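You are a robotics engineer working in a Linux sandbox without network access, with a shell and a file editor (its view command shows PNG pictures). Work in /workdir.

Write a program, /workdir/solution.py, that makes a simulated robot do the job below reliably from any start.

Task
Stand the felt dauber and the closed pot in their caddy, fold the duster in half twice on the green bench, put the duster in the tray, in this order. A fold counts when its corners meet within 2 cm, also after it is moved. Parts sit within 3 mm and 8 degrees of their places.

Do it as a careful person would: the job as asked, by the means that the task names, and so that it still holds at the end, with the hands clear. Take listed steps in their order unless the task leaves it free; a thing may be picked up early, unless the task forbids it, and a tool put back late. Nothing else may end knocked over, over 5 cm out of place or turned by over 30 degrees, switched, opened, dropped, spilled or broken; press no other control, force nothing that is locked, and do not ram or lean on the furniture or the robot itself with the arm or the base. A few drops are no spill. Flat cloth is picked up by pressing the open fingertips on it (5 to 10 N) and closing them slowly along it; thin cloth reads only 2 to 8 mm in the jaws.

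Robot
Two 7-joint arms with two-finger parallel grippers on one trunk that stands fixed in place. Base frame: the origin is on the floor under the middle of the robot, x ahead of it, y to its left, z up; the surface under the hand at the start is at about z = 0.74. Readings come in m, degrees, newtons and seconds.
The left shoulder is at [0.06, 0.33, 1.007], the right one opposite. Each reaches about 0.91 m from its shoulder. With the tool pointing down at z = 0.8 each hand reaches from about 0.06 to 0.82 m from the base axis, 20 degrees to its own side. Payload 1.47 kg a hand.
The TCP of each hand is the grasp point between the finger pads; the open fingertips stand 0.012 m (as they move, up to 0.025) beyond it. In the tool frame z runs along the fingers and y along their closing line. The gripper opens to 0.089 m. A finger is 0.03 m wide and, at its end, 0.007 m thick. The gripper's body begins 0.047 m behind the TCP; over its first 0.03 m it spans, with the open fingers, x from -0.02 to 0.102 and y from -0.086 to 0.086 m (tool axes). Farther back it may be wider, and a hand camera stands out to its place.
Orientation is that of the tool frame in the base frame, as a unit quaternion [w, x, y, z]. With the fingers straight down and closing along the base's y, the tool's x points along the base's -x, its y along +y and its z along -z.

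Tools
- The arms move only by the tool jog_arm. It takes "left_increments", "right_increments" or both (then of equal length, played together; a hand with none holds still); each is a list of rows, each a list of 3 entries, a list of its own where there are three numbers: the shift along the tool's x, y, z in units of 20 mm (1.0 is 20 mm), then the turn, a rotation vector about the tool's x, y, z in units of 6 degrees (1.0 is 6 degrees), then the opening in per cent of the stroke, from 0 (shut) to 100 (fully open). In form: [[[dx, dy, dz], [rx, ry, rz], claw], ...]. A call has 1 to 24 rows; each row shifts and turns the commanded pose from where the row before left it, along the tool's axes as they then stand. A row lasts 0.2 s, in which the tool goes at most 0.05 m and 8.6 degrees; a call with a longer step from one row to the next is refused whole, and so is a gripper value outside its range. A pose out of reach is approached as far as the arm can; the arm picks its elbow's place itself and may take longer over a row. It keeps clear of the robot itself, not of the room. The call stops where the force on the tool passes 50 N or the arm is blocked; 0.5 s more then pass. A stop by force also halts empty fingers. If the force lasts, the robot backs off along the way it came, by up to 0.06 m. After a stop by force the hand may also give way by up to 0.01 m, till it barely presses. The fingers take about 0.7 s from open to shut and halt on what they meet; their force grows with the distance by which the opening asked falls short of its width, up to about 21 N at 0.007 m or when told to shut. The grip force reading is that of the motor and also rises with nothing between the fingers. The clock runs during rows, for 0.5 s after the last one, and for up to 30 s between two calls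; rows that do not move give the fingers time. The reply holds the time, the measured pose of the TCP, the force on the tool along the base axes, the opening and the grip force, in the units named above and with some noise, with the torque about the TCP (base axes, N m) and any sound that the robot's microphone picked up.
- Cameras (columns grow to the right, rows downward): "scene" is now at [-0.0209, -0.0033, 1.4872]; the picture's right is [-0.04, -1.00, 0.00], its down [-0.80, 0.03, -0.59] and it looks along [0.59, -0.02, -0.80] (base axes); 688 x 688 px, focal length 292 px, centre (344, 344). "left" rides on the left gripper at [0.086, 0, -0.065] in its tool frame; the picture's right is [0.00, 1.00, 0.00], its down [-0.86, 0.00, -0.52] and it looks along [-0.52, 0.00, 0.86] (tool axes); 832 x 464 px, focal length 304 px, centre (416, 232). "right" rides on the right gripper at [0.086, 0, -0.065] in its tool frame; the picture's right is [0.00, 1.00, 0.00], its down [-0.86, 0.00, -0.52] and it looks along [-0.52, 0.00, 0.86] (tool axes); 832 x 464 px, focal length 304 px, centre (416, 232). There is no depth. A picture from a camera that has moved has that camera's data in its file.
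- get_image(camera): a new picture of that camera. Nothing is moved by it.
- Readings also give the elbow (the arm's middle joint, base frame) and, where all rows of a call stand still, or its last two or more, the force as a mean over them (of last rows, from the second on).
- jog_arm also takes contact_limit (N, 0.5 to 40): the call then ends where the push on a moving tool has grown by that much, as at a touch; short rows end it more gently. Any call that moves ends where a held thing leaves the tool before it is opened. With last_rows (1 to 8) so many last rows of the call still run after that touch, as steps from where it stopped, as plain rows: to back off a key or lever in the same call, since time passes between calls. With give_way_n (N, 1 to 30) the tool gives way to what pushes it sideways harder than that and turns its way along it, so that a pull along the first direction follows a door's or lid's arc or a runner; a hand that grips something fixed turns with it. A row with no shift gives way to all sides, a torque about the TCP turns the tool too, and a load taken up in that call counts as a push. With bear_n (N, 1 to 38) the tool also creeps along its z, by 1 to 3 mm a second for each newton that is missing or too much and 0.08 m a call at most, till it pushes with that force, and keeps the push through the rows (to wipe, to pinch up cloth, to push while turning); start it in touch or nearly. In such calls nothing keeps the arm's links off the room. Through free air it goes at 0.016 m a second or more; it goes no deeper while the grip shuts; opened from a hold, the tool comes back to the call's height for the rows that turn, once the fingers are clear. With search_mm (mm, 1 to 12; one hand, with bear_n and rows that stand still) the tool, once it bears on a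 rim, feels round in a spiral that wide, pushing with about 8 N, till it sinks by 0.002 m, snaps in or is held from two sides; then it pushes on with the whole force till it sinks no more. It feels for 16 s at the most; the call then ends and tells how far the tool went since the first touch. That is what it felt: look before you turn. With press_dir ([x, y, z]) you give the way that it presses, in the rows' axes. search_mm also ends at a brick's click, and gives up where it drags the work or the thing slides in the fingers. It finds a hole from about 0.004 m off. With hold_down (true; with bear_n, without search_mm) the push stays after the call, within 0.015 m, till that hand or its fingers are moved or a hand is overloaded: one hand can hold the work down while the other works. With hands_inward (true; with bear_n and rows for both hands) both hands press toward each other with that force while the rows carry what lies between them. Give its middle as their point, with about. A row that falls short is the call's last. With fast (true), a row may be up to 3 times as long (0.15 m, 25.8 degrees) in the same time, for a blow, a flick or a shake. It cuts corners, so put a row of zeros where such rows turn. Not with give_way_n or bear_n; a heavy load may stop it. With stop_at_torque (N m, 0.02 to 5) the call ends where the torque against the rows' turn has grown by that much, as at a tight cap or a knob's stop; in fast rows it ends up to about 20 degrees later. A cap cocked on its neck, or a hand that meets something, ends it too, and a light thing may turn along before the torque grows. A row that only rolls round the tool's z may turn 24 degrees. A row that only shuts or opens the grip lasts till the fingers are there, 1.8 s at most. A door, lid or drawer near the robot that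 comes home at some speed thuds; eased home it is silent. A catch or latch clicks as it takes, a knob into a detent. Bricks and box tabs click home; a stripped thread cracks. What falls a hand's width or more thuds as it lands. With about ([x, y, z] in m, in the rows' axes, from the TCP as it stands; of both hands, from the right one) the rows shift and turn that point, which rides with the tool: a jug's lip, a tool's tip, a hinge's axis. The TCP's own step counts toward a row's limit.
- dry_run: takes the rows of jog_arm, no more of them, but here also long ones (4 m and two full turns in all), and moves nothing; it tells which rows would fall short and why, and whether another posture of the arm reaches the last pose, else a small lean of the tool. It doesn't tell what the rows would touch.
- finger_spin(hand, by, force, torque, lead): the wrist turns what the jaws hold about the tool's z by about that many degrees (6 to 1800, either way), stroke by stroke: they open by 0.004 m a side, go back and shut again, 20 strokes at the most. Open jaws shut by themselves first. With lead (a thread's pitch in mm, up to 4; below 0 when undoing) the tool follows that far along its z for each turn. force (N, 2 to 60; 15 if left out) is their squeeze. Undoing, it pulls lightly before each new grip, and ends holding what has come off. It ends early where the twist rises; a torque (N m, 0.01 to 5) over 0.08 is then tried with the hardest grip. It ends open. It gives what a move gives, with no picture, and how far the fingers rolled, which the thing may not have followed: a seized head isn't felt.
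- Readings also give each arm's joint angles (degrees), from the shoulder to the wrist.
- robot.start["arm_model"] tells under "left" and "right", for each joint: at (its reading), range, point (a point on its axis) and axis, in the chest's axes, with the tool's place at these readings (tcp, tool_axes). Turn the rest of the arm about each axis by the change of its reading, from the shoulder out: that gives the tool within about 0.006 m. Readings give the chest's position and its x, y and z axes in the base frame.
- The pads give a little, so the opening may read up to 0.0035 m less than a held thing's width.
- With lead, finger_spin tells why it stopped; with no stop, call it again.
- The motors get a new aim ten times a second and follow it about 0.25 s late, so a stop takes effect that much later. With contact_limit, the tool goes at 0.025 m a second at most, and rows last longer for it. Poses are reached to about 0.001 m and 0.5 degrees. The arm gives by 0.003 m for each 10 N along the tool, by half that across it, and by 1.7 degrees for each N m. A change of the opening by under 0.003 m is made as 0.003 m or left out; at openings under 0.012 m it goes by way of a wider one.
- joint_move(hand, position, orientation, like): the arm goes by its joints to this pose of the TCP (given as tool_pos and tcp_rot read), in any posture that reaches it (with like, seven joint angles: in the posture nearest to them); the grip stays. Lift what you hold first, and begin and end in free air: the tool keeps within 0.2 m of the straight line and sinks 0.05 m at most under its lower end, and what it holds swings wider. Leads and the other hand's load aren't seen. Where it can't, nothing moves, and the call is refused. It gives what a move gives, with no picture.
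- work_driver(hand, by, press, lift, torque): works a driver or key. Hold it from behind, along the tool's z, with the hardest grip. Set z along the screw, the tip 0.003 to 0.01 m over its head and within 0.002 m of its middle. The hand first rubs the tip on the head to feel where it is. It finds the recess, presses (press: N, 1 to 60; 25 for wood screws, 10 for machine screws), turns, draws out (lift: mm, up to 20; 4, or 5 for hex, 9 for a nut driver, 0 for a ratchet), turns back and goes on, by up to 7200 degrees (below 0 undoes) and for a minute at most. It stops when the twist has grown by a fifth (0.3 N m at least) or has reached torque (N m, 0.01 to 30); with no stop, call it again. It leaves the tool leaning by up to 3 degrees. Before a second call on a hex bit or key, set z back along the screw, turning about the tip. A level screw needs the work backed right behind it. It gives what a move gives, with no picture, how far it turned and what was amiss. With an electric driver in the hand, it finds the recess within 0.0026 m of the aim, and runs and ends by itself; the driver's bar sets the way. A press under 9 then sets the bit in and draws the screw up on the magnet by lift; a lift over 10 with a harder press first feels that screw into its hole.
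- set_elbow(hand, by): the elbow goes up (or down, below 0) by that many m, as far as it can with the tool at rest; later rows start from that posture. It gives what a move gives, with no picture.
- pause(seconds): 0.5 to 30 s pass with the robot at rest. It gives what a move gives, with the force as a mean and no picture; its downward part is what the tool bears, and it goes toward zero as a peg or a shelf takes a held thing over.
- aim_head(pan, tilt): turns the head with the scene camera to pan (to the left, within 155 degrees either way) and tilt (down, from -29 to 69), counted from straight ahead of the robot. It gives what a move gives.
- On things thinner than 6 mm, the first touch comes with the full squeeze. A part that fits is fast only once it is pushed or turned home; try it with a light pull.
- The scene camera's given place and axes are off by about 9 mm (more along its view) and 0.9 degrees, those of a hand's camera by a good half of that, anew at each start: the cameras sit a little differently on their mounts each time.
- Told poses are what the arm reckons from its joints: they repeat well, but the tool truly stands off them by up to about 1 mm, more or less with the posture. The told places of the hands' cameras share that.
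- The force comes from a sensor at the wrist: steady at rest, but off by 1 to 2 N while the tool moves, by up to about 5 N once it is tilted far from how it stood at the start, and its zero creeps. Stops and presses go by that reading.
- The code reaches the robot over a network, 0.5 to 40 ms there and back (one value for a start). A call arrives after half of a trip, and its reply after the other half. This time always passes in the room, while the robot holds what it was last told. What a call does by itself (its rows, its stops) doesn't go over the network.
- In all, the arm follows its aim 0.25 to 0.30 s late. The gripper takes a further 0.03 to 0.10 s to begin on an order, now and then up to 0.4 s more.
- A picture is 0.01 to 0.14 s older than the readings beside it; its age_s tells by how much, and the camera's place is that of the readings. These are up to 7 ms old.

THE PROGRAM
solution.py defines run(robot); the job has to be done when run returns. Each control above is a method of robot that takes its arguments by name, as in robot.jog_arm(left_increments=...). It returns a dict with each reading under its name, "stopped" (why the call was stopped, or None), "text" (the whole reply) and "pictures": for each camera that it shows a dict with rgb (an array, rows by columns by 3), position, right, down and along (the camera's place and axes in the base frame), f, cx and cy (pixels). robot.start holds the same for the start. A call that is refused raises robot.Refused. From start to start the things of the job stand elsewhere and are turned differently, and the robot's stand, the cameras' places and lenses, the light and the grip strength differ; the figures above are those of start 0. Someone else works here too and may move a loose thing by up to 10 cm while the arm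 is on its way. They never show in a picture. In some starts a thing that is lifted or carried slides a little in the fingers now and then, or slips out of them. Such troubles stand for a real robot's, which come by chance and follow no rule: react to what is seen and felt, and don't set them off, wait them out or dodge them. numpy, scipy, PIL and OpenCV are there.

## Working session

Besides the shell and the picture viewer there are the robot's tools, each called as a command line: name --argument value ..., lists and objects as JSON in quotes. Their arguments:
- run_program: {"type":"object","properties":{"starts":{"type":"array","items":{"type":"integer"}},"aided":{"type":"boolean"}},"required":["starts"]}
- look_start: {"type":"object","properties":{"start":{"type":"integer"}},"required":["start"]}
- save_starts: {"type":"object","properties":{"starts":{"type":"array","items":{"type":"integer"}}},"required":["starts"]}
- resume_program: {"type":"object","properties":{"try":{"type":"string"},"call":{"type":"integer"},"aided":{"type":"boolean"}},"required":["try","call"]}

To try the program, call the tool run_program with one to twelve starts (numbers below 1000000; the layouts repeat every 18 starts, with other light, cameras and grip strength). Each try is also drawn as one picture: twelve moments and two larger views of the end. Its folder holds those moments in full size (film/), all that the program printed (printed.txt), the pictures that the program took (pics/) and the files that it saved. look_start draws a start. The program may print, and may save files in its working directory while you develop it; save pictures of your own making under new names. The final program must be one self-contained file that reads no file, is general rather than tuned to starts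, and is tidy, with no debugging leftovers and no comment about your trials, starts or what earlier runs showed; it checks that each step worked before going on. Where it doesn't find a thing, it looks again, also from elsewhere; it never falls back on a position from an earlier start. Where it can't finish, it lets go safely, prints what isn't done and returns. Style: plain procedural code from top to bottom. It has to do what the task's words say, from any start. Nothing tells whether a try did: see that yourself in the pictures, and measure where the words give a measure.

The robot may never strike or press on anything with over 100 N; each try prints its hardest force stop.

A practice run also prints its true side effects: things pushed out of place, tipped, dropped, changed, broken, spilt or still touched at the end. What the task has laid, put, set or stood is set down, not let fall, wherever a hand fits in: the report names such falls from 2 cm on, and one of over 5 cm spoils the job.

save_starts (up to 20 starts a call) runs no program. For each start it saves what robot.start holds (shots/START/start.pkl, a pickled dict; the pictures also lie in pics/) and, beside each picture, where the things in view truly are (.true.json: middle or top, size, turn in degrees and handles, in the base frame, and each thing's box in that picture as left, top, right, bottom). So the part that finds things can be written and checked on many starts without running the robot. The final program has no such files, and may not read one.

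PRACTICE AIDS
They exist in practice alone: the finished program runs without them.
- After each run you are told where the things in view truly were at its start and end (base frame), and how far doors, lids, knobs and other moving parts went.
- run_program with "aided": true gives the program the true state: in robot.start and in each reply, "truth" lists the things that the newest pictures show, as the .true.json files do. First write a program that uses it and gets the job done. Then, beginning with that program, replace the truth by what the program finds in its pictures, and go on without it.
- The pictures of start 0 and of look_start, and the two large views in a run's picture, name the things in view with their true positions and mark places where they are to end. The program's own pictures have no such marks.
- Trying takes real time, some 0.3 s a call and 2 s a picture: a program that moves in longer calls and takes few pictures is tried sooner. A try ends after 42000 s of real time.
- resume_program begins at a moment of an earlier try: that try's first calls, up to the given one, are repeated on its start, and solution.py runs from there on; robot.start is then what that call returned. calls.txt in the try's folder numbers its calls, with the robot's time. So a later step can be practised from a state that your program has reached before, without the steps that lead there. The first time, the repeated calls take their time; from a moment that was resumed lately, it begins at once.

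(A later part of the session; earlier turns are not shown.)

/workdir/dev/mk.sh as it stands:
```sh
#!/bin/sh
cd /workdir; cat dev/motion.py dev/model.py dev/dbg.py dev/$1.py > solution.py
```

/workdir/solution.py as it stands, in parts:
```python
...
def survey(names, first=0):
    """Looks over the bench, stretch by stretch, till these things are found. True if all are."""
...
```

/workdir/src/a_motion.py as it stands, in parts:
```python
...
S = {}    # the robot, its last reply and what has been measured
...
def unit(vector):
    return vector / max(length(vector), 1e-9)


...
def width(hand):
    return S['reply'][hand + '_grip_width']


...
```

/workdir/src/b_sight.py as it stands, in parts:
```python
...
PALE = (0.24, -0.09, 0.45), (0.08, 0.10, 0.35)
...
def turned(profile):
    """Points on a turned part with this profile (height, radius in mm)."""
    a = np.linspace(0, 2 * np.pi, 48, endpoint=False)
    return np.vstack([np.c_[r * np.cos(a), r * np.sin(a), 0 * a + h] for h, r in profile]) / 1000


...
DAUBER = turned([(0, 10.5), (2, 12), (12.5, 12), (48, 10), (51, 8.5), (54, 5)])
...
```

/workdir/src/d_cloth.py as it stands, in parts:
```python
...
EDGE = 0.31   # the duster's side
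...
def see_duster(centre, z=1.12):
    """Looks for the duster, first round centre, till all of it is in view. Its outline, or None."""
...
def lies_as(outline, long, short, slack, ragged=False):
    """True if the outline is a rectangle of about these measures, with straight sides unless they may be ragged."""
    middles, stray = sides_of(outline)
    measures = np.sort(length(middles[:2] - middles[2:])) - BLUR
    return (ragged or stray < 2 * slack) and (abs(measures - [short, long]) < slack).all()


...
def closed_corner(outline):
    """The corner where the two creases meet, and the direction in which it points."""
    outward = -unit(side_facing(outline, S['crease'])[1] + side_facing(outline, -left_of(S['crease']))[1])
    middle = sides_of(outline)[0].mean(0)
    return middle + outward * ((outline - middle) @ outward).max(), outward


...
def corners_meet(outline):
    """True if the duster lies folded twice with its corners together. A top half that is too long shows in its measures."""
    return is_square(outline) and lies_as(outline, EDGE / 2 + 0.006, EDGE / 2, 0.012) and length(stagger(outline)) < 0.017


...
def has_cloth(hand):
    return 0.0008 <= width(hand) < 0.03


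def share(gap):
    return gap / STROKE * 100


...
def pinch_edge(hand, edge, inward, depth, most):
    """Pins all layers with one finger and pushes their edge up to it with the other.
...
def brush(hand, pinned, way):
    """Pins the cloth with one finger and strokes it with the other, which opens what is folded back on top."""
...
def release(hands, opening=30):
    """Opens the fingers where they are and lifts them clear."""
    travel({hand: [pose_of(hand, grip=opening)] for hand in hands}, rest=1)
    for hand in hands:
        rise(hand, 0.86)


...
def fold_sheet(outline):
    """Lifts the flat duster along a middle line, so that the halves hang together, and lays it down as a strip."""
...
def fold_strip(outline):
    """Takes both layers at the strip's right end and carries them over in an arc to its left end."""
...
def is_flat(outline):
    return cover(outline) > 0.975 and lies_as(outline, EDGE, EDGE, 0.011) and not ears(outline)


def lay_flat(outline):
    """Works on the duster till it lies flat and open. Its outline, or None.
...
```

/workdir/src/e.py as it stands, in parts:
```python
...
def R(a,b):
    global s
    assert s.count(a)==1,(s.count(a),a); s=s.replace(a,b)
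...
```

```bash
cd /workdir/src; sed -n '520,601p' d_cloth.py; cat c_parts.py; cat z_dev.py | head -60
```

```text
        fold_sheet(outline)
        outline = see_duster(S['patch'])
        if outline is not None and lies_as(outline, EDGE, EDGE / 2, 0.008):
            fold_strip(outline)
            outline = see_duster(S['patch'] + [-0.06, 0.08], 0.97)
            for smooth in (pat, iron):
                if is_square(outline):
                    smooth(outline)
                    outline = see_duster(outline.mean(0), 0.97)
                    if corners_meet(outline):
                        return outline
    return None


# ---------------------------------------------------------------- the duster into the tray

def tow_path(start, outward, slant, run_in):
    """Spots and directions for a hand that tows the duster like a trailer, at a slant, into the tray's far right corner."""
    across = nearest(AT['tray'][3], -90, 90)
    way = heading(across + slant)
    first, last = start - 0.12 * outward, AT['tray'][:2] + 0.085 * heading(across + 35) - 0.12 * way
    axle = BPoly(np.array([first, first + 0.05 * outward, last - run_in * way, last - run_in / 2 * way, last])[:, None], [0, 1])
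    t = np.linspace(0, 1, 25) ** 1.5
    ways = axle(t, 1) / length(axle(t, 1))[:, None]
    return axle(t) + 0.12 * ways, ways


def toil(path):
    """How poor a tow is: for coming over the rim askew to the tray's diagonal and for passing close to the caddy."""
    spots, ways = path
    room = min(length(spots - 0.068 * ways - seat_of(name)[:2]).min() for name in ('pot', 'dauber'))
    askew = abs(nearest(bearing(ways.T) - AT['tray'][3] - 45, 0, 90))
    return np.interp([-0.1, -0.05, 0], -length(spots - spots[-1]), askew).mean() + 1000 * max(0.13 - room, 0)


def take_corner(outline):
    """Grips the folded duster by its closed corner, anew where the jaws hold too few layers. The way it points, or None."""
    for depth in (0.05, 0.056, 0.05):
        corner, outward = closed_corner(outline)
        if pinch_edge('right', corner, -outward, depth, 0.02) and width('right') > 0.0027:
            break
        release(['right'], 45)
        outline = see_duster(outline.mean(0), 0.97)
        if not is_square(outline):
            return None
    else:
        return outward if pinch_edge('right', corner, -outward, 0.06, 0.02) else None
    return outward


def draw_in(outward):
    """Tows the duster, which is held by the corner that points outward, low over the rim into the tray and lets go."""
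    spots, ways = min((tow_path(AIM['right'][:2], outward, slant, run_in)
                       for slant in (35, 40, 45) for run_in in np.arange(0.06, 0.27, 0.02)), key=toil)
    yaws = AIM['right'][3] + nearest(bearing(ways.T) - bearing(outward), 0)
    heights = np.minimum(np.interp(length(spots - spots[-1]), [0, 0.04, 0.1], [0.022, 0.045, 0.06]), 0.015 + 0.3 * length(spots - spots[0]))
    if travel({'right': [tips_at('right', spot, height, yaw=yaw) for spot, height, yaw in zip(spots, heights, yaws)]}, 0.015):
        for s, height, grip in ((0, 0.022, 25), (0.004, 0.036, 30), (0.03, 0.045, 40)):
            travel({'right': [tips_at('right', spots[-1] + s * ways[-1], height, grip=grip)]}, 0.015, rest=2)
    release(['right'], 40)
    S['crease'] = heading(bearing(ways[-1]) + 40)


def see_in_tray():
    """Looks at the duster in the tray and finds the tray anew. The duster's outline, or None."""
    outline = see_duster(AT['tray'][:2], 0.97)
    tray = find(S['view'], 'tray', AT['tray'], 0.05)
    if tray is None:
        survey(['tray'])
    else:
        AT['tray'] = tray
    return outline


def lay_in_tray(outline):
    """Brings the folded duster into the tray. True if it is seen to lie there with its corners together."""
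    outward = take_corner(outline)
    if outward is None:
        return False
    draw_in(outward)
    outline = see_in_tray()
    return corners_meet(outline) and from_tray(outline) < 0.12


# ---------------------------------------------------------------- dauber, pot and lid

# For each part: the height of the grip over its foot, its width there and the opening to come down with.
GRIPS = {'dauber': (0.047, 0.019, 50), 'pot': (0.041, 0.049, 80), 'lid': (0.045, 0.018, 50)}
YAW = {'left': 255, 'right': -90}


def survey(names, first=0):
    """Looks over the bench, stretch by stretch, till these things are found. True if all are."""
    park('left')
    missing = set(names)
    for offset in np.roll([(0.15, -0.44), (0.1, -0.56), (0.2, -0.26), (0.36, -0.42), (0.06, -0.36), (0.3, -0.6)], -first, 0):
        spot = S['corner'] + offset
        hover('right', (max(spot[0], 0.32), spot[1]), 1.05, -90, 100)
        view = look('right')
        for name in sorted(missing):
            place = find(view, name, spot, 0.2)
            if place is not None:
                AT[name] = place
                missing.remove(name)
        if not missing:
            return True
    return False


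def footing(name):
    """The height of what a part stands on that is not in its seat."""
    if name == 'lid' and length((AT['lid'] - AT['pot'])[:2]) < 0.025:
        return AT['pot'][2] + 0.03
    offset = (AT[name] - AT['caddy'])[:2] @ heading(AT['caddy'][3] + np.array([0, 90]))
    return BENCH + 0.016 * (abs(offset) < [0.0675, 0.034]).all()


def inspect(hand, name, yaw):
    """Comes nearer to a part and finds it anew, till it is where it was expected. True if it is."""
    for z in (0.95, 0.87, 0.87, 0.87):
        hover(hand, AT[name][:2], z, yaw, 100)
        place = find(look(hand), name, AT[name], 0.04, footing(name))
        if place is None:
            return False
        shift, AT[name] = length((place - AT[name])[:2]), place
        if z < 0.9 and shift < 0.008:
            return True
    return False


def seat_of(name):
    return placed(np.array(SEATS[name]), AT['caddy'])


def others(name=None):
    """Points on the rigid things besides this one."""
    return np.vstack([placed(THINGS[other][0], AT[other]) for other in AT if other != name])


def choose_grip(name):
    """A hand that reaches the part and its seat, and a yaw at which the fingers have room."""
    near = others(name) - AT[name][:3]
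    near = near[near[:, 2] > 0.02, :2]
    choices = []
    for hand in ('right', 'left'):
        for turn in (0, -30, 30, -60, 60, -90):
            yaw = YAW[hand] + turn
            crowd = np.sum((abs(near @ heading(yaw)) < 0.022) & (abs(near @ heading(yaw + 90)) < GRIPS[name][2] / 200 * STROKE + 0.02))
            lean = sum(length(leaned(hand, pose_of(hand, spot[:2], BENCH + 0.05, yaw, (0, 0)))[4:6]) for spot in (AT[name], seat_of(name)))
            choices.append((lean + crowd, len(choices), hand, yaw))
    return min(choices)[2:]


def holds(hand, name):
    return abs(width(hand) - GRIPS[name][1]) < 0.006


def pick(hand, name):
    """Comes down on a standing part and grips it. True if it is held."""
    height, _, opening = GRIPS[name]
    move(hand, AT[name][:2], AT[name][2] + height + 0.05, grip=opening, rest=1)
    if move(hand, z=AT[name][2] + height, lean=(0, 0), step=0.005, contact_limit=4):
        move(hand, grip=0)
    return holds(hand, name)


def let_go(hand, name):
    move(hand, grip=(GRIPS[name][1] + 0.014) / STROKE * 100, rest=1)
    rise(hand, 0.86)


def carry(hand, name, spot):
    """Carries the held part just over what is in the way, to above a spot. True if it is still held."""
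    points, way = others(name), spot[:2] - AIM[hand][:2]
    along = np.clip((points[:, :2] - AIM[hand][:2]) @ unit(way), 0, length(way))
    in_way = length(points[:, :2] - AIM[hand][:2] - np.outer(along, unit(way))) < THINGS[name][2] / 2 + 0.012
    z = np.max(points[in_way, 2], initial=spot[2] + 0.012) + 0.012 + GRIPS[name][0]
    travel({hand: [pose_of(hand, z=z), pose_of(hand, spot[:2], z, YAW[hand], (0, 0))]}, step=0.02, rest=1)
    return holds(hand, name)


def insert(hand, name):
    """Lowers the held part into its seat, feeling for it if need be. True if it has sunk in."""
    home = seat_of(name)[2] + GRIPS[name][0]
    if move(hand, z=home - 0.006, step=0.005, contact_limit=4):
        return False
    if pos(hand)[2] < home + 0.016:
        play({hand: [AIM[hand]] * 8}, bear_n=10)
        if pos(hand)[2] > home + 0.007:
            play({hand: [AIM[hand]] * 3}, bear_n=10, search_mm=6)
    return pos(hand)[2] < home + 0.007


def seated(hand, name):
    """Looks at the caddy from above. True if the part is seen in its seat."""
    for _ in range(2):
        hover(hand, seat_of('pot')[:2] / 2 + seat_of('dauber')[:2] / 2, 0.9, YAW[hand], 100)
        view = look(hand)
        caddy = find(view, 'caddy', AT['caddy'], 0.04)
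        if caddy is not None:
            AT['caddy'] = caddy
            seat = seat_of(name)
            place = find(view, name, seat, 0.02, seat[2])
            if place is not None:
                AT[name] = place
            return place is not None and length(place[:2] - seat[:2]) < 0.004
        if not survey(['caddy']):
            return False
    return False


def stow(name):
    """Brings a part to its seat. True once it is seen there."""
    for attempt in range(6):
        hand, yaw = choose_grip(name)
        park(OTHER[hand])
        if seated(hand, name):
            return True
        if not inspect(hand, name, yaw):
            survey([name], attempt)
            continue
        start = AT[name].copy()
        if pick(hand, name) and carry(hand, name, seat_of(name)) and not insert(hand, name) and carry(hand, name, start):
            move(hand, z=start[2] + GRIPS[name][0] - 0.01, step=0.005, contact_limit=4)
        let_go(hand, name)
    return seated(hand, name)


# ================= development hooks
import functools, builtins, traceback, time
LOG = open('log.txt', 'w')
def log(*a): builtins.print('t%.0f' % S['reply']['time'] if 'reply' in S else '', *a, file=LOG, flush=True)
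TN = {'dauber': 'felt dauber', 'lying dauber': 'felt dauber', 'pot': 'turned pot', 'lid': 'turned lid'}
TRUE = {}
def _upd(r):
    t = r.get('truth')
    if isinstance(t, dict): t = t.get('things', t)
    for x in t or []: TRUE[x['name']] = x
def mm(v): return '(' + ' '.join('%.0f' % (1000 * x) for x in v) + ')'
def tpos(name):
    t = TRUE.get(TN.get(name, name))
    return None if t is None else np.array((t.get('centre') or t['top'])[:2])
def tstate(name):
    t = TRUE.get(TN.get(name, name))
    return '' if t is None or 'foot_top_z' not in t else '%s foot %.1f tilt %s' % (mm(t['centre'][:2]), t['foot_top_z'][0] * 1000, t['tilt'])
def gaps():
    t = TRUE.get('duster')
    if t is None: return ''
    C = np.array(t['own_corners']); d = lambda i, j: np.linalg.norm(C[i] - C[j]) * 1000
    g = sorted([d(0, 1), d(2, 3), d(0, 3), d(1, 2), d(0, 2), d(1, 3)])
    return 'gap %s top %.0f ' % ('%.0f' % g[-1] if g[-1] < 100 else '%.0f,%.0f' % tuple(g[:2]), t['top_z'] * 1000 - 740) + ''.join(mm(c - [0, 0, 0.74]) for c in C)
class Spy:
    def __init__(self, r): self.r = r; self.start = r.start; self.Refused = r.Refused; _upd(r.start)
    def __getattr__(self, k):
        f = getattr(self.r, k)
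        def g(**kw):
            try: r = f(**kw)
            except self.Refused as e: log('  REFUSED', k, str(e)[:150]); raise
            _upd(r)
            if kw.get('bear_n') == 10 and len(kw.get('left_increments') or kw['right_increments']) == 10: S['wlog'] = min(r['left_grip_width'], r['right_grip_width'])
            if k == 'get_image': S['pic'] = r['pictures'][kw['camera']]
            if r.get('stopped') and 'as much as was asked' not in r['stopped']: log('  STOP', k, r['stopped'][:160])
            if 'out of reach' in r.get('text', ''): log('  SHORT', [l[-90:] for l in r['text'].split('\n') if 'out of reach' in l][:1], {h: AIM[h].round(2).tolist() for h in SIDE if h + '_increments' in kw})
            if 'search_mm' in kw: log('  SEARCH from', [mm(pos(h)) for h in SIDE if h + '_increments' in kw])
            return r
        return g
def hook(name, after):
    if name not in globals(): return
    f = globals()[name]
    @functools.wraps(f)
    def g(*a, **k):
        r = f(*a, **k)
        try: after(r, *a, **k)
        except Exception: log('hook', name, traceback.format_exc()[-300:])
        return r
    globals()[name] = g
def _find(r, view, name, *a, **k):
    t = tpos(name)
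    log(' find', name, None if r is None else '%s %.0f sc%.2f err%s' % (mm(r[:2]), r[3], match(view, name, r), mm(r[:2] - t) if t is not None else ''), tstate(name) if r is None or (t is not None and length(r[:2] - t) > 0.004) else '')
hook('find', _find)
hook('swing', lambda r, h, p: r or log('  NOSWING', h, p.round(2).tolist()))
for _n in ('pick', 'carry', 'insert', 'seated'):
    hook(_n, lambda r, h, name, *a, _n=_n: log(_n, h, name, r, mm(pos(h)), 'w%.1f' % (width(h) * 1000), 'F', np.round(S['reply'][h + '_force']).tolist(), tstate(name)))
hook('stow', lambda r, name: log('STOW', name, r))
hook('find_bench', lambda r, v: log('bench', mm(r), mm(np.array(TRUE['green bench']['top'][:2]) + [-0.34, 0.64]) if 'green bench' in TRUE else ''))
import pickle
```

```bash
cd /workdir/src; cat a_motion.py b_sight.py
```

```text
"""Stands the dauber and the closed pot in their caddy, folds the duster twice and lays it in the tray.

A pose is [x, y, z, yaw, lean x, lean y, opening]: the TCP in metres, the turn of the hand about the upright
and the lean of its fingertips in degrees, and the opening in per cent.
"""
import cv2
import numpy as np
from scipy.interpolate import BPoly
from scipy.ndimage import gaussian_filter1d, minimum_filter1d
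from scipy.optimize import least_squares
from scipy.spatial.transform import Rotation as Rot

BENCH = 0.74     # height of the bench
TIP = 0.025      # from the TCP to the tips of the shut fingers
STROKE = 0.0888  # full opening of the fingers
SIDE = {'left': 1, 'right': -1}
OTHER = {'left': 'right', 'right': 'left'}
S = {}    # the robot, its last reply and what has been measured
AIM = {}  # the commanded pose of each hand
AT = {}   # where each rigid thing was last seen


def heading(degrees):
    return np.array([np.cos(np.radians(degrees)), np.sin(np.radians(degrees))])


def bearing(vector):
    return np.degrees(np.arctan2(vector[1], vector[0]))


def length(vector):
    return np.linalg.norm(vector, axis=-1)


def unit(vector):
    return vector / max(length(vector), 1e-9)


def left_of(vector):
    return np.array([-vector[1], vector[0]])


def nearest(angle, wanted, period=360):
    return wanted + (angle - wanted + period / 2) % period - period / 2


# ---------------------------------------------------------------- moving

def pos(hand):
    return np.array(S['reply'][hand + '_tool_pos'], float)


def width(hand):
    return S['reply'][hand + '_grip_width']


def load(hand):
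    """The force and the torque on the tool."""
    return np.array([S['reply'][hand + '_force'], S['reply'][hand + '_torque']])


def frame(pose):
    """The tool's axes in a pose."""
    lean = Rot.from_rotvec(np.radians([pose[5], -pose[4], 0]))
    return (lean * Rot.from_euler('z', pose[3], degrees=True)).as_matrix() @ np.diag([-1., 1, -1])


def measured(hand):
    """The pose that the readings tell."""
    w, x, y, z = S['reply'][hand + '_tcp_rot']
    axes = Rot.from_quat([x, y, z, w]).as_matrix()
    lean = np.degrees(np.arccos(np.clip(-axes[2, 2], -1, 1))) * unit(axes[:2, 2])
    upright = Rot.from_rotvec(np.radians([-lean[1], lean[0], 0])).as_matrix() @ axes
    return np.r_[pos(hand), nearest(bearing(-upright[:, 0]), AIM[hand][3]), lean, AIM[hand][6]]


def pose_of(hand, xy=None, z=None, yaw=None, lean=None, grip=None):
    """The hand's commanded pose with some entries changed."""
    pose = AIM[hand].copy()
    for value, entry in ((xy, slice(0, 2)), (z, 2), (yaw, 3), (lean, slice(4, 6)), (grip, 6)):
        if value is not None:
            pose[entry] = value
    return pose


def shoulder(hand):
    return S['chest'] + S['model'][hand]['point'][0]


def wrist_ray(hand, pose):
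    return pose[:3] - 0.247 * frame(pose)[:, 2] - shoulder(hand)


def in_reach(hand, pose):
    return 0.235 < length(wrist_ray(hand, pose)) < 0.705


def leaned(hand, pose, line=None):
    """The pose with as much added lean as brings it within reach; if a line is given, along that line only."""
    pose, away = pose.copy(), unit((pose[:3] - shoulder(hand))[:2])
    if line is not None:
        away = line * np.sign(line @ away)
    while not in_reach(hand, pose) and length(pose[4:6]) < 45:
        pose[4:6] += away * np.sign(length(wrist_ray(hand, pose)) - 0.5)
    return pose


def forward(hand, joints):
    """Elbow, TCP and tool axes at these joint angles."""
    model = S['model'][hand]
    turns = Rot.from_rotvec(np.array(model['axis']) * np.radians(joints - model['at'])[:, None]).as_matrix()
    axes, shift, points = np.eye(3), S['chest'], []
    for turn, point in zip(turns, np.array(model['point'])):
        points.append(axes @ point + shift)
        shift = shift + axes @ (point - turn @ point)
        axes = axes @ turn
    return points[3], axes @ model['tcp'] + shift, axes @ np.array(model['tool_axes']).T


def posture(hand, pose):
    """Joint angles that reach the pose with the elbow swung outward, or None."""
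    side, wanted, ray = SIDE[hand], frame(pose), unit(wrist_ray(hand, pose))
    outward = unit(side * np.cross([0, 0, 1], ray))
    normal = heading(-30) @ [outward, side * np.cross(ray, outward)]

    def miss(joints):
        elbow, tcp, axes = forward(hand, joints)
        return np.r_[tcp - pose[:3], 0.3 * Rot.from_matrix(wanted.T @ axes).as_rotvec(), 0.05 * (elbow - shoulder(hand)) @ normal]

    limits = np.array(S['model'][hand]['range']) + [6, -6]
    limits[1, 0] = 0
    guess = [-side * bearing(ray) - 60, 40, 70, 120, -35, 55, side * (pose[3] - bearing(ray)) - 155]
    solved = least_squares(miss, np.clip(guess, limits[:, 0] + 1, limits[:, 1] - 1), bounds=limits.T, x_scale=50, max_nfev=60)
    return solved.x if length(solved.fun[:6]) < 0.001 else None


def swing(hand, pose):
    """Moves by the joints into a roomy posture. True if that was possible."""
    joints = posture(hand, pose)
    if joints is None:
        return False
    x, y, z, w = Rot.from_matrix(frame(pose)).as_quat()
    try:
        S['reply'] = S['robot'].joint_move(hand=hand, position=pose[:3].tolist(), orientation=[w, x, y, z], like=joints.tolist())
    except S['robot'].Refused:
        return False
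    AIM[hand] = np.r_[pose[:6], AIM[hand][6]]
    if S['reply']['stopped']:
        AIM[hand] = measured(hand)
    return not S['reply']['stopped']


def play(paths, **options):
    """Runs equally long lists of poses, one row each. True if they were run to the end."""
    for first in range(0, len(next(iter(paths.values()))), 24):
        rows = {hand + '_increments': [] for hand in paths}
        for hand, poses in paths.items():
            for pose in poses[first:first + 24]:
                back = frame(AIM[hand]).T
                shift = back @ (pose[:3] - AIM[hand][:3]) / 0.02
                turn = np.degrees(Rot.from_matrix(back @ frame(pose)).as_rotvec()) / 6
                rows[hand + '_increments'].append([shift.tolist(), turn.tolist(), float(np.clip(pose[6], 0, 100))])
                AIM[hand] = pose
        S['reply'] = S['robot'].jog_arm(**rows, **options)
        cut = S['reply']['stopped'] or 'out of reach' in S['reply']['text']
        for hand in paths:
            if cut or 'bear_n' in options or length(pos(hand) - AIM[hand][:3]) > 0.015:
                AIM[hand] = measured(hand)
        if cut:
            return False
    return True


def travel(ways, step=0.035, rest=0, **options):
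    """Takes one hand, or both in step, through their lists of poses."""
    paths = {hand: [AIM[hand]] for hand in ways}
    for goals in zip(*ways.values()):
        changes = [goal - paths[hand][-1] for hand, goal in zip(ways, goals)]
        count = max(max(length(d[:3]) / step, (abs(d[3]) + length(d[4:6])) / 8, 1) for d in changes)
        for hand, goal in zip(ways, goals):
            paths[hand] += list(np.linspace(paths[hand][-1], goal, int(np.ceil(count - 1e-6)) + 1)[1:])
    return play({hand: path[1:] + [path[-1]] * rest for hand, path in paths.items()}, **options)


def move(hand, xy=None, z=None, yaw=None, lean=None, grip=None, **options):
    return travel({hand: [pose_of(hand, xy, z, yaw, lean, grip)]}, **options)


def rise(hand, z):
    """Lifts a hand that is lower than z. A stop that letting go has caused is passed over."""
    for _ in range(2):
        if AIM[hand][2] < z - 0.005:
            travel({hand: [leaned(hand, pose_of(hand, z=z))]})


def hover(hand, xy, z, yaw, grip=None, lean=(0, 0)):
    """Takes an empty hand over everything on the bench to a pose. True if it got there."""
    goal = leaned(hand, pose_of(hand, xy, z, yaw, lean, grip))
    far = length(goal[:2] - AIM[hand][:2]) > 0.2 or abs(yaw - AIM[hand][3]) > 40
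    level = max(z, 0.98 if far else 0.85)
    rise(hand, level)
    above = leaned(hand, pose_of(hand, xy, level, yaw, lean, grip))
    if far:
        swing(hand, above)
    return travel({hand: [above, goal]}) or travel({hand: [above, goal]})


def park(hand):
    """Takes a hand out of the other one's way, sideways at first where the two are close."""
    spot, gap = np.array([0.42, SIDE[hand] * 0.56]), (AIM[hand] - AIM[OTHER[hand]])[:2]
    if length(AIM[hand][:2] - spot) > 0.02:
        if length(gap) < 0.26:
            travel({hand: [leaned(hand, pose_of(hand, AIM[OTHER[hand]][:2] + 0.28 * unit(gap), max(AIM[hand][2], 0.88)))]})
        hover(hand, spot, 1.06, 270 if hand == 'left' else -150, 100)


# ---------------------------------------------------------------- seeing

FOCAL, CENTRE = 303.6, np.array([415.5, 231.5])
CAMERA_AT = np.array([0.086, 0, -0.0645])
CAMERA_AXES = Rot.from_euler('y', -31.13, degrees=True).as_matrix() @ np.array([[0., -1, 0], [1, 0, 0], [0, 0, 1]])
# Edges of an open finger in the tool frame (mm): from, to, samples, side that is brighter.
FINGER_EDGES = [((16.25, -51.25, 9), (16.25, -51.25, -3), 8, -1), ((8.4, -58.1, -8), (8.4, -58.1, -23), 12, -1),
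                ((15.57, -51, 10.29), (15.57, -48, 10.29), 5, 1), ((11, -44.4, 10.75), (-8, -44.4, 10.75), 10, 1),
                ((-14.28, -44.4, 5), (-14.28, -44.4, -21), 16, 1)]
# Colours as log(red / green), log(blue / green), log(green), less those of the green bench; and their spread.
CLAY = (0.60, -0.21, -0.15), (0.13, 0.13, 0.45)
WAX = (0.30, -0.38, 0.40), (0.10, 0.15, 0.35)
PALE = (0.24, -0.09, 0.45), (0.08, 0.10, 0.35)
WALNUT = (0.37, -0.03, -0.40), (0.10, 0.10, 0.35)
BEECH = (0.37, -0.19, 0.30), (0.09, 0.10, 0.40)
GREEN = (0, 0, 0), (0.08, 0.10, 0.80)


def turned(profile):
    """Points on a turned part with this profile (height, radius in mm)."""
    a = np.linspace(0, 2 * np.pi, 48, endpoint=False)
    return np.vstack([np.c_[r * np.cos(a), r * np.sin(a), 0 * a + h] for h, r in profile]) / 1000


def block(length, breadth, height):
    """Points along the edges of a block that stands on the origin."""
    t = np.linspace(-0.46, 0.46, 20)
    edges = [np.c_[t, 0 * t + s] for s in (-0.5, 0.5)] + [np.c_[0 * t + s, t] for s in (-0.5, 0.5)]
    return np.vstack([np.c_[edge * [length, breadth], 0 * t + h] for edge in edges for h in (0, height)])


DAUBER = turned([(0, 10.5), (2, 12), (12.5, 12), (48, 10), (51, 8.5), (54, 5)])
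# For each thing: its shape, its colour, its size across and the turn after which it looks the same.
THINGS = {'dauber': (DAUBER, PALE, 0.024, 0),
          'lying dauber': (DAUBER[:, [2, 1, 0]] + [-0.027, 0, 0.011], PALE, 0.024, 360),
          'pot': (turned([(0, 23.5), (1, 24.5), (37, 24.5), (38, 23.7)]), CLAY, 0.049, 0),
          'lid': (turned([(0, 28), (12, 28), (15, 24), (30, 9)]), CLAY, 0.056, 0),
          'caddy': (block(0.135, 0.068, 0.016), WALNUT, 0.07, 180),
          'tray': (block(0.21, 0.21, 0.03), BEECH, 0.19, 90)}
# Where the foot of each part belongs, in the caddy's axes.
SEATS = {'dauber': (0.043, 0, 0.004), 'pot': (-0.0276, 0, 0.004), 'lid': (-0.0276, 0, 0.034)}
HOLE = 0.012  # depth of the caddy's holes


def sample(image, uv):
    uv = np.asarray(uv, np.float32)
    flat = uv.reshape(-1, uv.shape[-2], 2)
    return cv2.remap(image, flat, None, cv2.INTER_LINEAR, borderMode=cv2.BORDER_REPLICATE).reshape(uv.shape[:-1] + image.shape[2:])


def project(view, points):
    q = (points - view['at']) @ view['axes']
    return q[..., :2] / np.maximum(q[..., 2:], 1e-3) * FOCAL + CENTRE


def step_along(image, uv, normals, reach):
    """Where the image rises most steeply along each normal, and by how much."""
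    s = np.arange(-reach, reach + 0.01, 0.25)
    line = uv[:, None] + normals[:, None] * s[:, None]
    rise = sample(image, line + 0.75 * normals[:, None]) - sample(image, line - 0.75 * normals[:, None])
    i, k = np.arange(len(uv)), np.clip(rise.argmax(1), 1, len(s) - 2)
    a, b, c = rise[i, k - 1], rise[i, k], rise[i, k + 1]
    return uv + normals * (s[k] + np.clip((a - c) / np.minimum(a - 2 * b + c, -1e-9) / 8, -0.25, 0.25))[:, None], b


def mounted(mount):
    return {'at': CAMERA_AT + mount[:3], 'axes': Rot.from_rotvec(mount[3:]).as_matrix() @ CAMERA_AXES}


def find_mount(rgb):
    """How a hand camera truly sits on its gripper, from where it sees the open fingers."""
    lines = [(np.linspace(a, b, n) * [1, s, 1] / 1000, s * side) for s in (1, -1) for a, b, n, side in FINGER_EDGES]
    points = np.vstack([line for line, _ in lines])
    ahead = np.vstack([line + side * (line[1] - line[0]) / 4 for line, side in lines])

    def edges(mount):
        uv = project(mounted(mount), points)
        along = project(mounted(mount), ahead) - uv
        return uv, along[:, ::-1] * [1, -1] / np.linalg.norm(along, axis=1, keepdims=True)

    grey = cv2.GaussianBlur(rgb.astype(np.float32).mean(2), (0, 0), 0.8)
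    soft = np.log(cv2.GaussianBlur(grey, (0, 0), 1.2) + 10)
    shifts = np.stack(np.meshgrid(*[np.arange(-0.016, 0.0161, 0.001)] * 3), -1).reshape(-1, 3)
    normals, scores = edges(np.zeros(6))[1], []
    for part in np.array_split(shifts, 4):
        uv = project(mounted(np.zeros(6)), points - part[:, None])
        scores.extend(np.clip(sample(soft, uv + 2.5 * normals) - sample(soft, uv - 2.5 * normals), -0.3, 0.3).mean(1))
    mount = np.r_[shifts[np.argmax(scores)], 0, 0, 0]
    for reach in (5, 3, 2):
        uv, normals = edges(mount)
        seen, rise = step_along(grey, uv, normals, reach)
        miss = lambda m: np.r_[np.clip(rise / 8, 0, 1) * ((project(mounted(m), points) - seen) * normals).sum(1), 49 * m[3:]]
        mount = least_squares(miss, mount, loss='cauchy', f_scale=0.4, x_scale=[0.001] * 3 + [0.003] * 3).x
    return mount


def colours(rgb):
    log = np.log(cv2.GaussianBlur(rgb.astype(np.float32), (0, 0), 1.0) + 4)
    return np.dstack([log[..., 0] - log[..., 1], log[..., 2] - log[..., 1], log[..., 1]])


def like(colour, kind):
    return np.exp(-0.5 * (((colour - np.float32(kind[0])) / np.float32(kind[1])) ** 2).sum(-1))


def bench_colour(rgb):
    """The commonest colour among the least red ones."""
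    pixels = colours(rgb)[::4, ::4].reshape(-1, 3)
    colour = np.median(pixels[pixels[:, 0] < np.percentile(pixels[:, 0], 10)], 0)
    for _ in range(3):
        colour = np.median(pixels[like(pixels - colour, GREEN) > 0.5], 0)
    return colour


def look(hand):
    """A new view from the hand's camera: its place, its axes and its colours."""
    picture = S['robot'].get_image(camera=hand)['pictures'][hand]
    tool = np.array([picture['right'], picture['down'], picture['along']]).T @ CAMERA_AXES.T
    camera = mounted(S[hand + ' mount'])
    return {'at': pos(hand) + tool @ camera['at'], 'axes': tool @ camera['axes'],
            'colour': colours(picture['rgb']) - S[hand + ' green']}


def chart(view, image, centre, half, z, cell):
    """An image of the view, redrawn as a map of the plane at height z; and the places of the map's cells."""
    steps = np.arange(-half, half, cell)
    grid = np.stack(np.meshgrid(centre[0] + steps, centre[1] + steps, [z], indexing='ij'), -1)[:, :, 0]
    return cv2.remap(image, project(view, grid).astype(np.float32), None, cv2.INTER_LINEAR), grid


def placed(points, place):
    """A place is [x, y, z of the foot, turn]."""
    c, s = heading(place[3])
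    return points @ np.array([[c, s, 0], [-s, c, 0], [0, 0, 1]]) + place[:3]


def outline(view, name, place):
    """The points of a thing that lie on its outline in the view, their pixels and their outward normals."""
    points = THINGS[name][0].copy()
    if abs(place[2] - BENCH - SEATS['pot'][2]) < 0.001:
        points[:, 2] = np.maximum(points[:, 2], HOLE)
    uv = project(view, placed(points, place))
    hull = cv2.convexHull(uv.astype(np.float32))[:, 0].astype(float)
    normals = (np.roll(hull, -1, 0) - hull)[:, ::-1] * [1, -1]
    normals /= np.linalg.norm(normals, axis=1, keepdims=True) + 1e-9
    beyond = uv @ normals.T - (hull * normals).sum(1)
    on = beyond.max(1) > -0.25
    return points[on], uv[on], normals[beyond[on].argmax(1)]


def pixels_per_mm(view, place):
    return FOCAL / 1000 / max((place[:3] - view['at']) @ view['axes'][:, 2], 0.03)


def match(view, name, place):
    """How well the view shows that thing at that place, from below 0 to about 1."""
    _, uv, normals = outline(view, name, place)
    gap = 1.5 + 1.5 * pixels_per_mm(view, place)
    inside, outside = (like(sample(view['colour'], uv + s * gap * normals), THINGS[name][1]) ** 0.25 for s in (-1, 1))
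    seen = (np.abs(uv - CENTRE) < CENTRE).all(1)
    score = np.mean(seen * np.minimum(inside, 2 * (inside - outside)).clip(-0.5))
    if name in ('pot', 'lid'):
        top = placed(turned([(33 if name == 'pot' else 18, 11)]), place)
        colour = sample(view['colour'], project(view, top))
        wax = np.mean(like(colour, WAX) > like(colour, CLAY))
        score *= np.clip(3 * wax if name == 'pot' else 1 - 3 * wax, 0.2, 1)
    return score


def fit(view, name, place):
    """Moves the place till the thing's outline lies on the edges of the picture."""
    free = [0, 1, 3] if THINGS[name][3] else [0, 1]
    place, scale = np.array(place, float), pixels_per_mm(view, np.array(place))
    cool = view['colour'] @ np.float32([-1, 0, -0.5 if 'dauber' in name else 0])
    for reach in (3 + 7 * scale, 2 + 3 * scale, 2.5):
        points, uv, normals = outline(view, name, place)
        seen, rise = step_along(cool, uv, normals, reach)
        weight = np.clip(rise / 0.06, 0, 1) * (np.abs(uv - CENTRE) < CENTRE - 3).all(1)

        def miss(x):
            trial = place.copy()
            trial[free] += x[:-1]
            return np.r_[weight * (((project(view, placed(points, trial)) - seen) * normals).sum(1) + x[-1]), 2 * x[-1], 0.01 * x[:-1]]

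        place[free] += least_squares(miss, np.zeros(len(free) + 1), loss='soft_l1', f_scale=0.5, x_scale=[0.001, 0.001, 1, 1][:len(free) + 1]).x[:-1]
    return place


def orient_caddy(view, place):
    """Of the caddy's two ways round, the one that puts its small hole on a dark spot, or the one known already."""
    if 'caddy' in AT:
        return np.r_[place[:3], nearest(place[3], AT['caddy'][3], 180)]
    rings = np.array([turned([(16, radius)]) + [SEATS['dauber'][0], 0, 0] for radius in (9, 17)])
    ways = [place, place + [0, 0, 0, 180]]
    return max(ways, key=lambda way: np.diff(sample(view['colour'], project(view, placed(rings, way)))[..., 2].mean(1))[0])


def find(view, name, centre, half, foot=BENCH):
    """The place of a thing within half metres of centre, or None."""
    points, colour, size, period = THINGS[name]
    likeness = like(view['colour'], colour) ** 0.5
    if name == 'pot':
        likeness = np.maximum(likeness, like(view['colour'], WAX) ** 0.5)
    likeness, grid = chart(view, likeness, centre, half + size, foot + points[:, 2].max() / 2, 0.002)
    blob = cv2.GaussianBlur(likeness, (0, 0), size / 0.006) - 0.7 * cv2.GaussianBlur(likeness, (0, 0), size / 0.0025)
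    peaks = np.argwhere((blob == cv2.dilate(blob, np.ones((9, 9)))) & (blob > 0.03) & (np.abs(grid[..., :2] - centre[:2]) < half + size / 2).all(-1))
    best = (0.5, None)
    for spot in [grid[i, j] for i, j in sorted(peaks, key=lambda p: -blob[tuple(p)])[:5]] + [centre]:
        shifts = np.arange(-3, 4) * size / 10 if period else [0]
        trials = [np.r_[spot[:2] + [dx, dy], foot, turn] for turn in range(0, max(period, 1), 15) for dx in shifts for dy in shifts]
        place = fit(view, name, fit(view, name, max(trials, key=lambda t: match(view, name, t))))
        best = max(best, (match(view, name, place), place), key=lambda b: b[0])
    return orient_caddy(view, best[1]) if name == 'caddy' and best[1] is not None else best[1]


def find_bench(view):
    """The green bench's near edge (x) and left edge (y)."""
    green, grid = chart(view, (like(view['colour'], GREEN) > 0.2).astype(np.uint8), (0.5, 0), 0.7, BENCH, 0.002)
    green = cv2.morphologyEx(green, cv2.MORPH_OPEN, np.ones((5, 5), np.uint8))
    _, labels, stats, _ = cv2.connectedComponentsWithStats(green)
    bench = labels == 1 + stats[1:, cv2.CC_STAT_AREA].argmax()
    near = np.where(bench, grid[..., 0], 9).min(0)
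    left = np.where(bench, grid[..., 1], -9).max(1)
    return np.array([np.percentile(near[near < 9], 30) + 0.008, np.percentile(left[left > -9], 70) - 0.011])
```

```bash
cd /workdir; cp -r src src_bak16; cd src; cat ../dev/eh.py; cat ../dev/eh.py - > e.py <<'EOF'
R('''    for depth in (0.05, 0.056, 0.05):
        corner, outward = closed_corner(outline)
        if pinch_edge('right', corner, -outward, depth, 0.02) and width('right') > 0.0027:
            break
        release(['right'], 45)
        outline = see_duster(outline.mean(0), 0.97)
        if not is_square(outline):
            return None
    else:
        return outward if pinch_edge('right', corner, -outward, 0.06, 0.02) else None
    return outward
''','''    for depth, least in ((0.05, 0.0027), (0.056, 0.0027), (0.06, 0)):
        corner, outward = closed_corner(outline)
        if pinch_edge('right', corner, -outward, depth, 0.02) and width('right') > least:
            return outward
        release(['right'], 45)
        outline = see_duster(outline.mean(0), 0.97)
        if not is_square(outline):
            break
    return None
''')
R('''    if has_cloth(hand):
        return True
    release([hand])
    return False
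''','''    if has_cloth(hand) and width(hand) < most + 0.002:
        return True
    release([hand], share(span))
    return False
''')
R("is gripped anew. True if the hand has the cloth.", "is gripped anew. True if the hand has a good hold.")
R('''    if not pinch_edge('left', start, way, depth, 0.0078):
        return
''','''    if not pinch_edge('left', start, way, depth, 0.0078):
        return brush('left', start + 0.08 * way, -way)
''')
R('''def fold_strip(outline):
    """Takes both layers at the strip's right end and carries them over in an arc to its left end."""''','''def fold_strip(outline, depth):
    """Takes both layers at this depth from the strip's right end and carries them over in an arc to its left end."""''')
R("way, depth = unit(goal - start), 0.042", "way = unit(goal - start)")
R('''    for _ in range(70):
        if outline is None or is_flat(outline):''','''    while time_left() > 0:
        if outline is None or is_flat(outline):''')
R('''    for _ in range(12):
        outline = lay_flat(outline)
        if outline is None:
            break
        fold_sheet(outline)
        outline = see_duster(S['patch'])
        if outline is not None and lies_as(outline, EDGE, EDGE / 2, 0.008):
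            fold_strip(outline)
            outline = see_duster(S['patch'] + [-0.06, 0.08], 0.97)
            for smooth in (pat, iron):
                if is_square(outline):
                    smooth(outline)
                    outline = see_duster(outline.mean(0), 0.97)
                    if corners_meet(outline):
                        return outline
    return None
''','''    while (outline := lay_flat(outline)) is not None:
        fold_sheet(outline)
        outline = see_duster(S['patch'])
        if not is_strip(outline):
            continue
        for depth in (0.042, 0.046, 0.039):
            if is_strip(outline):
                fold_strip(outline, depth)
                outline = see_duster(S['patch'] + [-0.06, 0.08], 0.97)
        for smooth in (pat, iron):
            if is_square(outline):
                smooth(outline)
                outline = see_duster(outline.mean(0), 0.97)
                if corners_meet(outline):
                    return outline
        if is_square(outline) and time_left() < ROUND:
            return outline
    return None
''')
R('''def is_square(outline):''','''def is_strip(outline):
    """True if the duster lies folded once, with its edges together."""
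    return outline is not None and lies_as(outline, EDGE, EDGE / 2, 0.008)


def is_square(outline):''')
R('''BLUR = 0.004  # by how much cloth looks wider than it is
''','''BLUR = 0.004  # by how much cloth looks wider than it is
ROUND = 600   # seconds that it takes to spread and fold the duster anew
''')
open('d_cloth.py','w').write(s)
s=open('a_motion.py').read()
R('''SIDE = {''','''PATIENCE = 3300  # seconds after which the duster is given up
SIDE = {''')
R('''def pos(hand):''','''def time_left():
    return PATIENCE - S['reply']['time']


def pos(hand):''')
open('a_motion.py','w').write(s)
s=open('b_sight.py').read()
R('''DAUBER = turned([(0, 10.5), (2, 12), (12.5, 12), (48, 10), (51, 8.5), (54, 5)])
''','')
R('''(DAUBER, PALE, 0.024, 0),
          'lying dauber': (DAUBER[:, [2, 1, 0]] + [-0.027, 0, 0.011], PALE, 0.024, 360),''','''(turned([(0, 10.5), (2, 12), (12.5, 12), (48, 10), (51, 8.5), (54, 5)]), PALE, 0.024, 0),''')
R("if 'dauber' in name else","if name == 'dauber' else")
open('b_sight.py','w').write(s)
s=open('e_main.py').read()
R('''    for _ in range(10):
        survey(['tray'])''','''    while time_left() > ROUND:
        survey(['tray'])''')
R("return 'the duster does not lie folded in the tray'","return 'the duster is not seen to lie in the tray with its corners together'")
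open('e_main.py','w').write(s)
EOF
python3 e.py && sh mk.sh final && wc -l ../solution.py; python3 --version; nproc
```

```text
import re
s=open('d_cloth.py').read()
def R(a,b):
    global s
    assert s.count(a)==1,(s.count(a),a); s=s.replace(a,b)
def FN(name,new):
    global s
    m=re.search(r'^def %s\(.*?(?=^(def |# ---)|\Z)'%name,s,re.S|re.M); s=s[:m.start()]+(new.strip('\n')+'\n\n\n' if new else '')+s[m.end():]
1248 ../solution.py
Python 3.13.15
2
```

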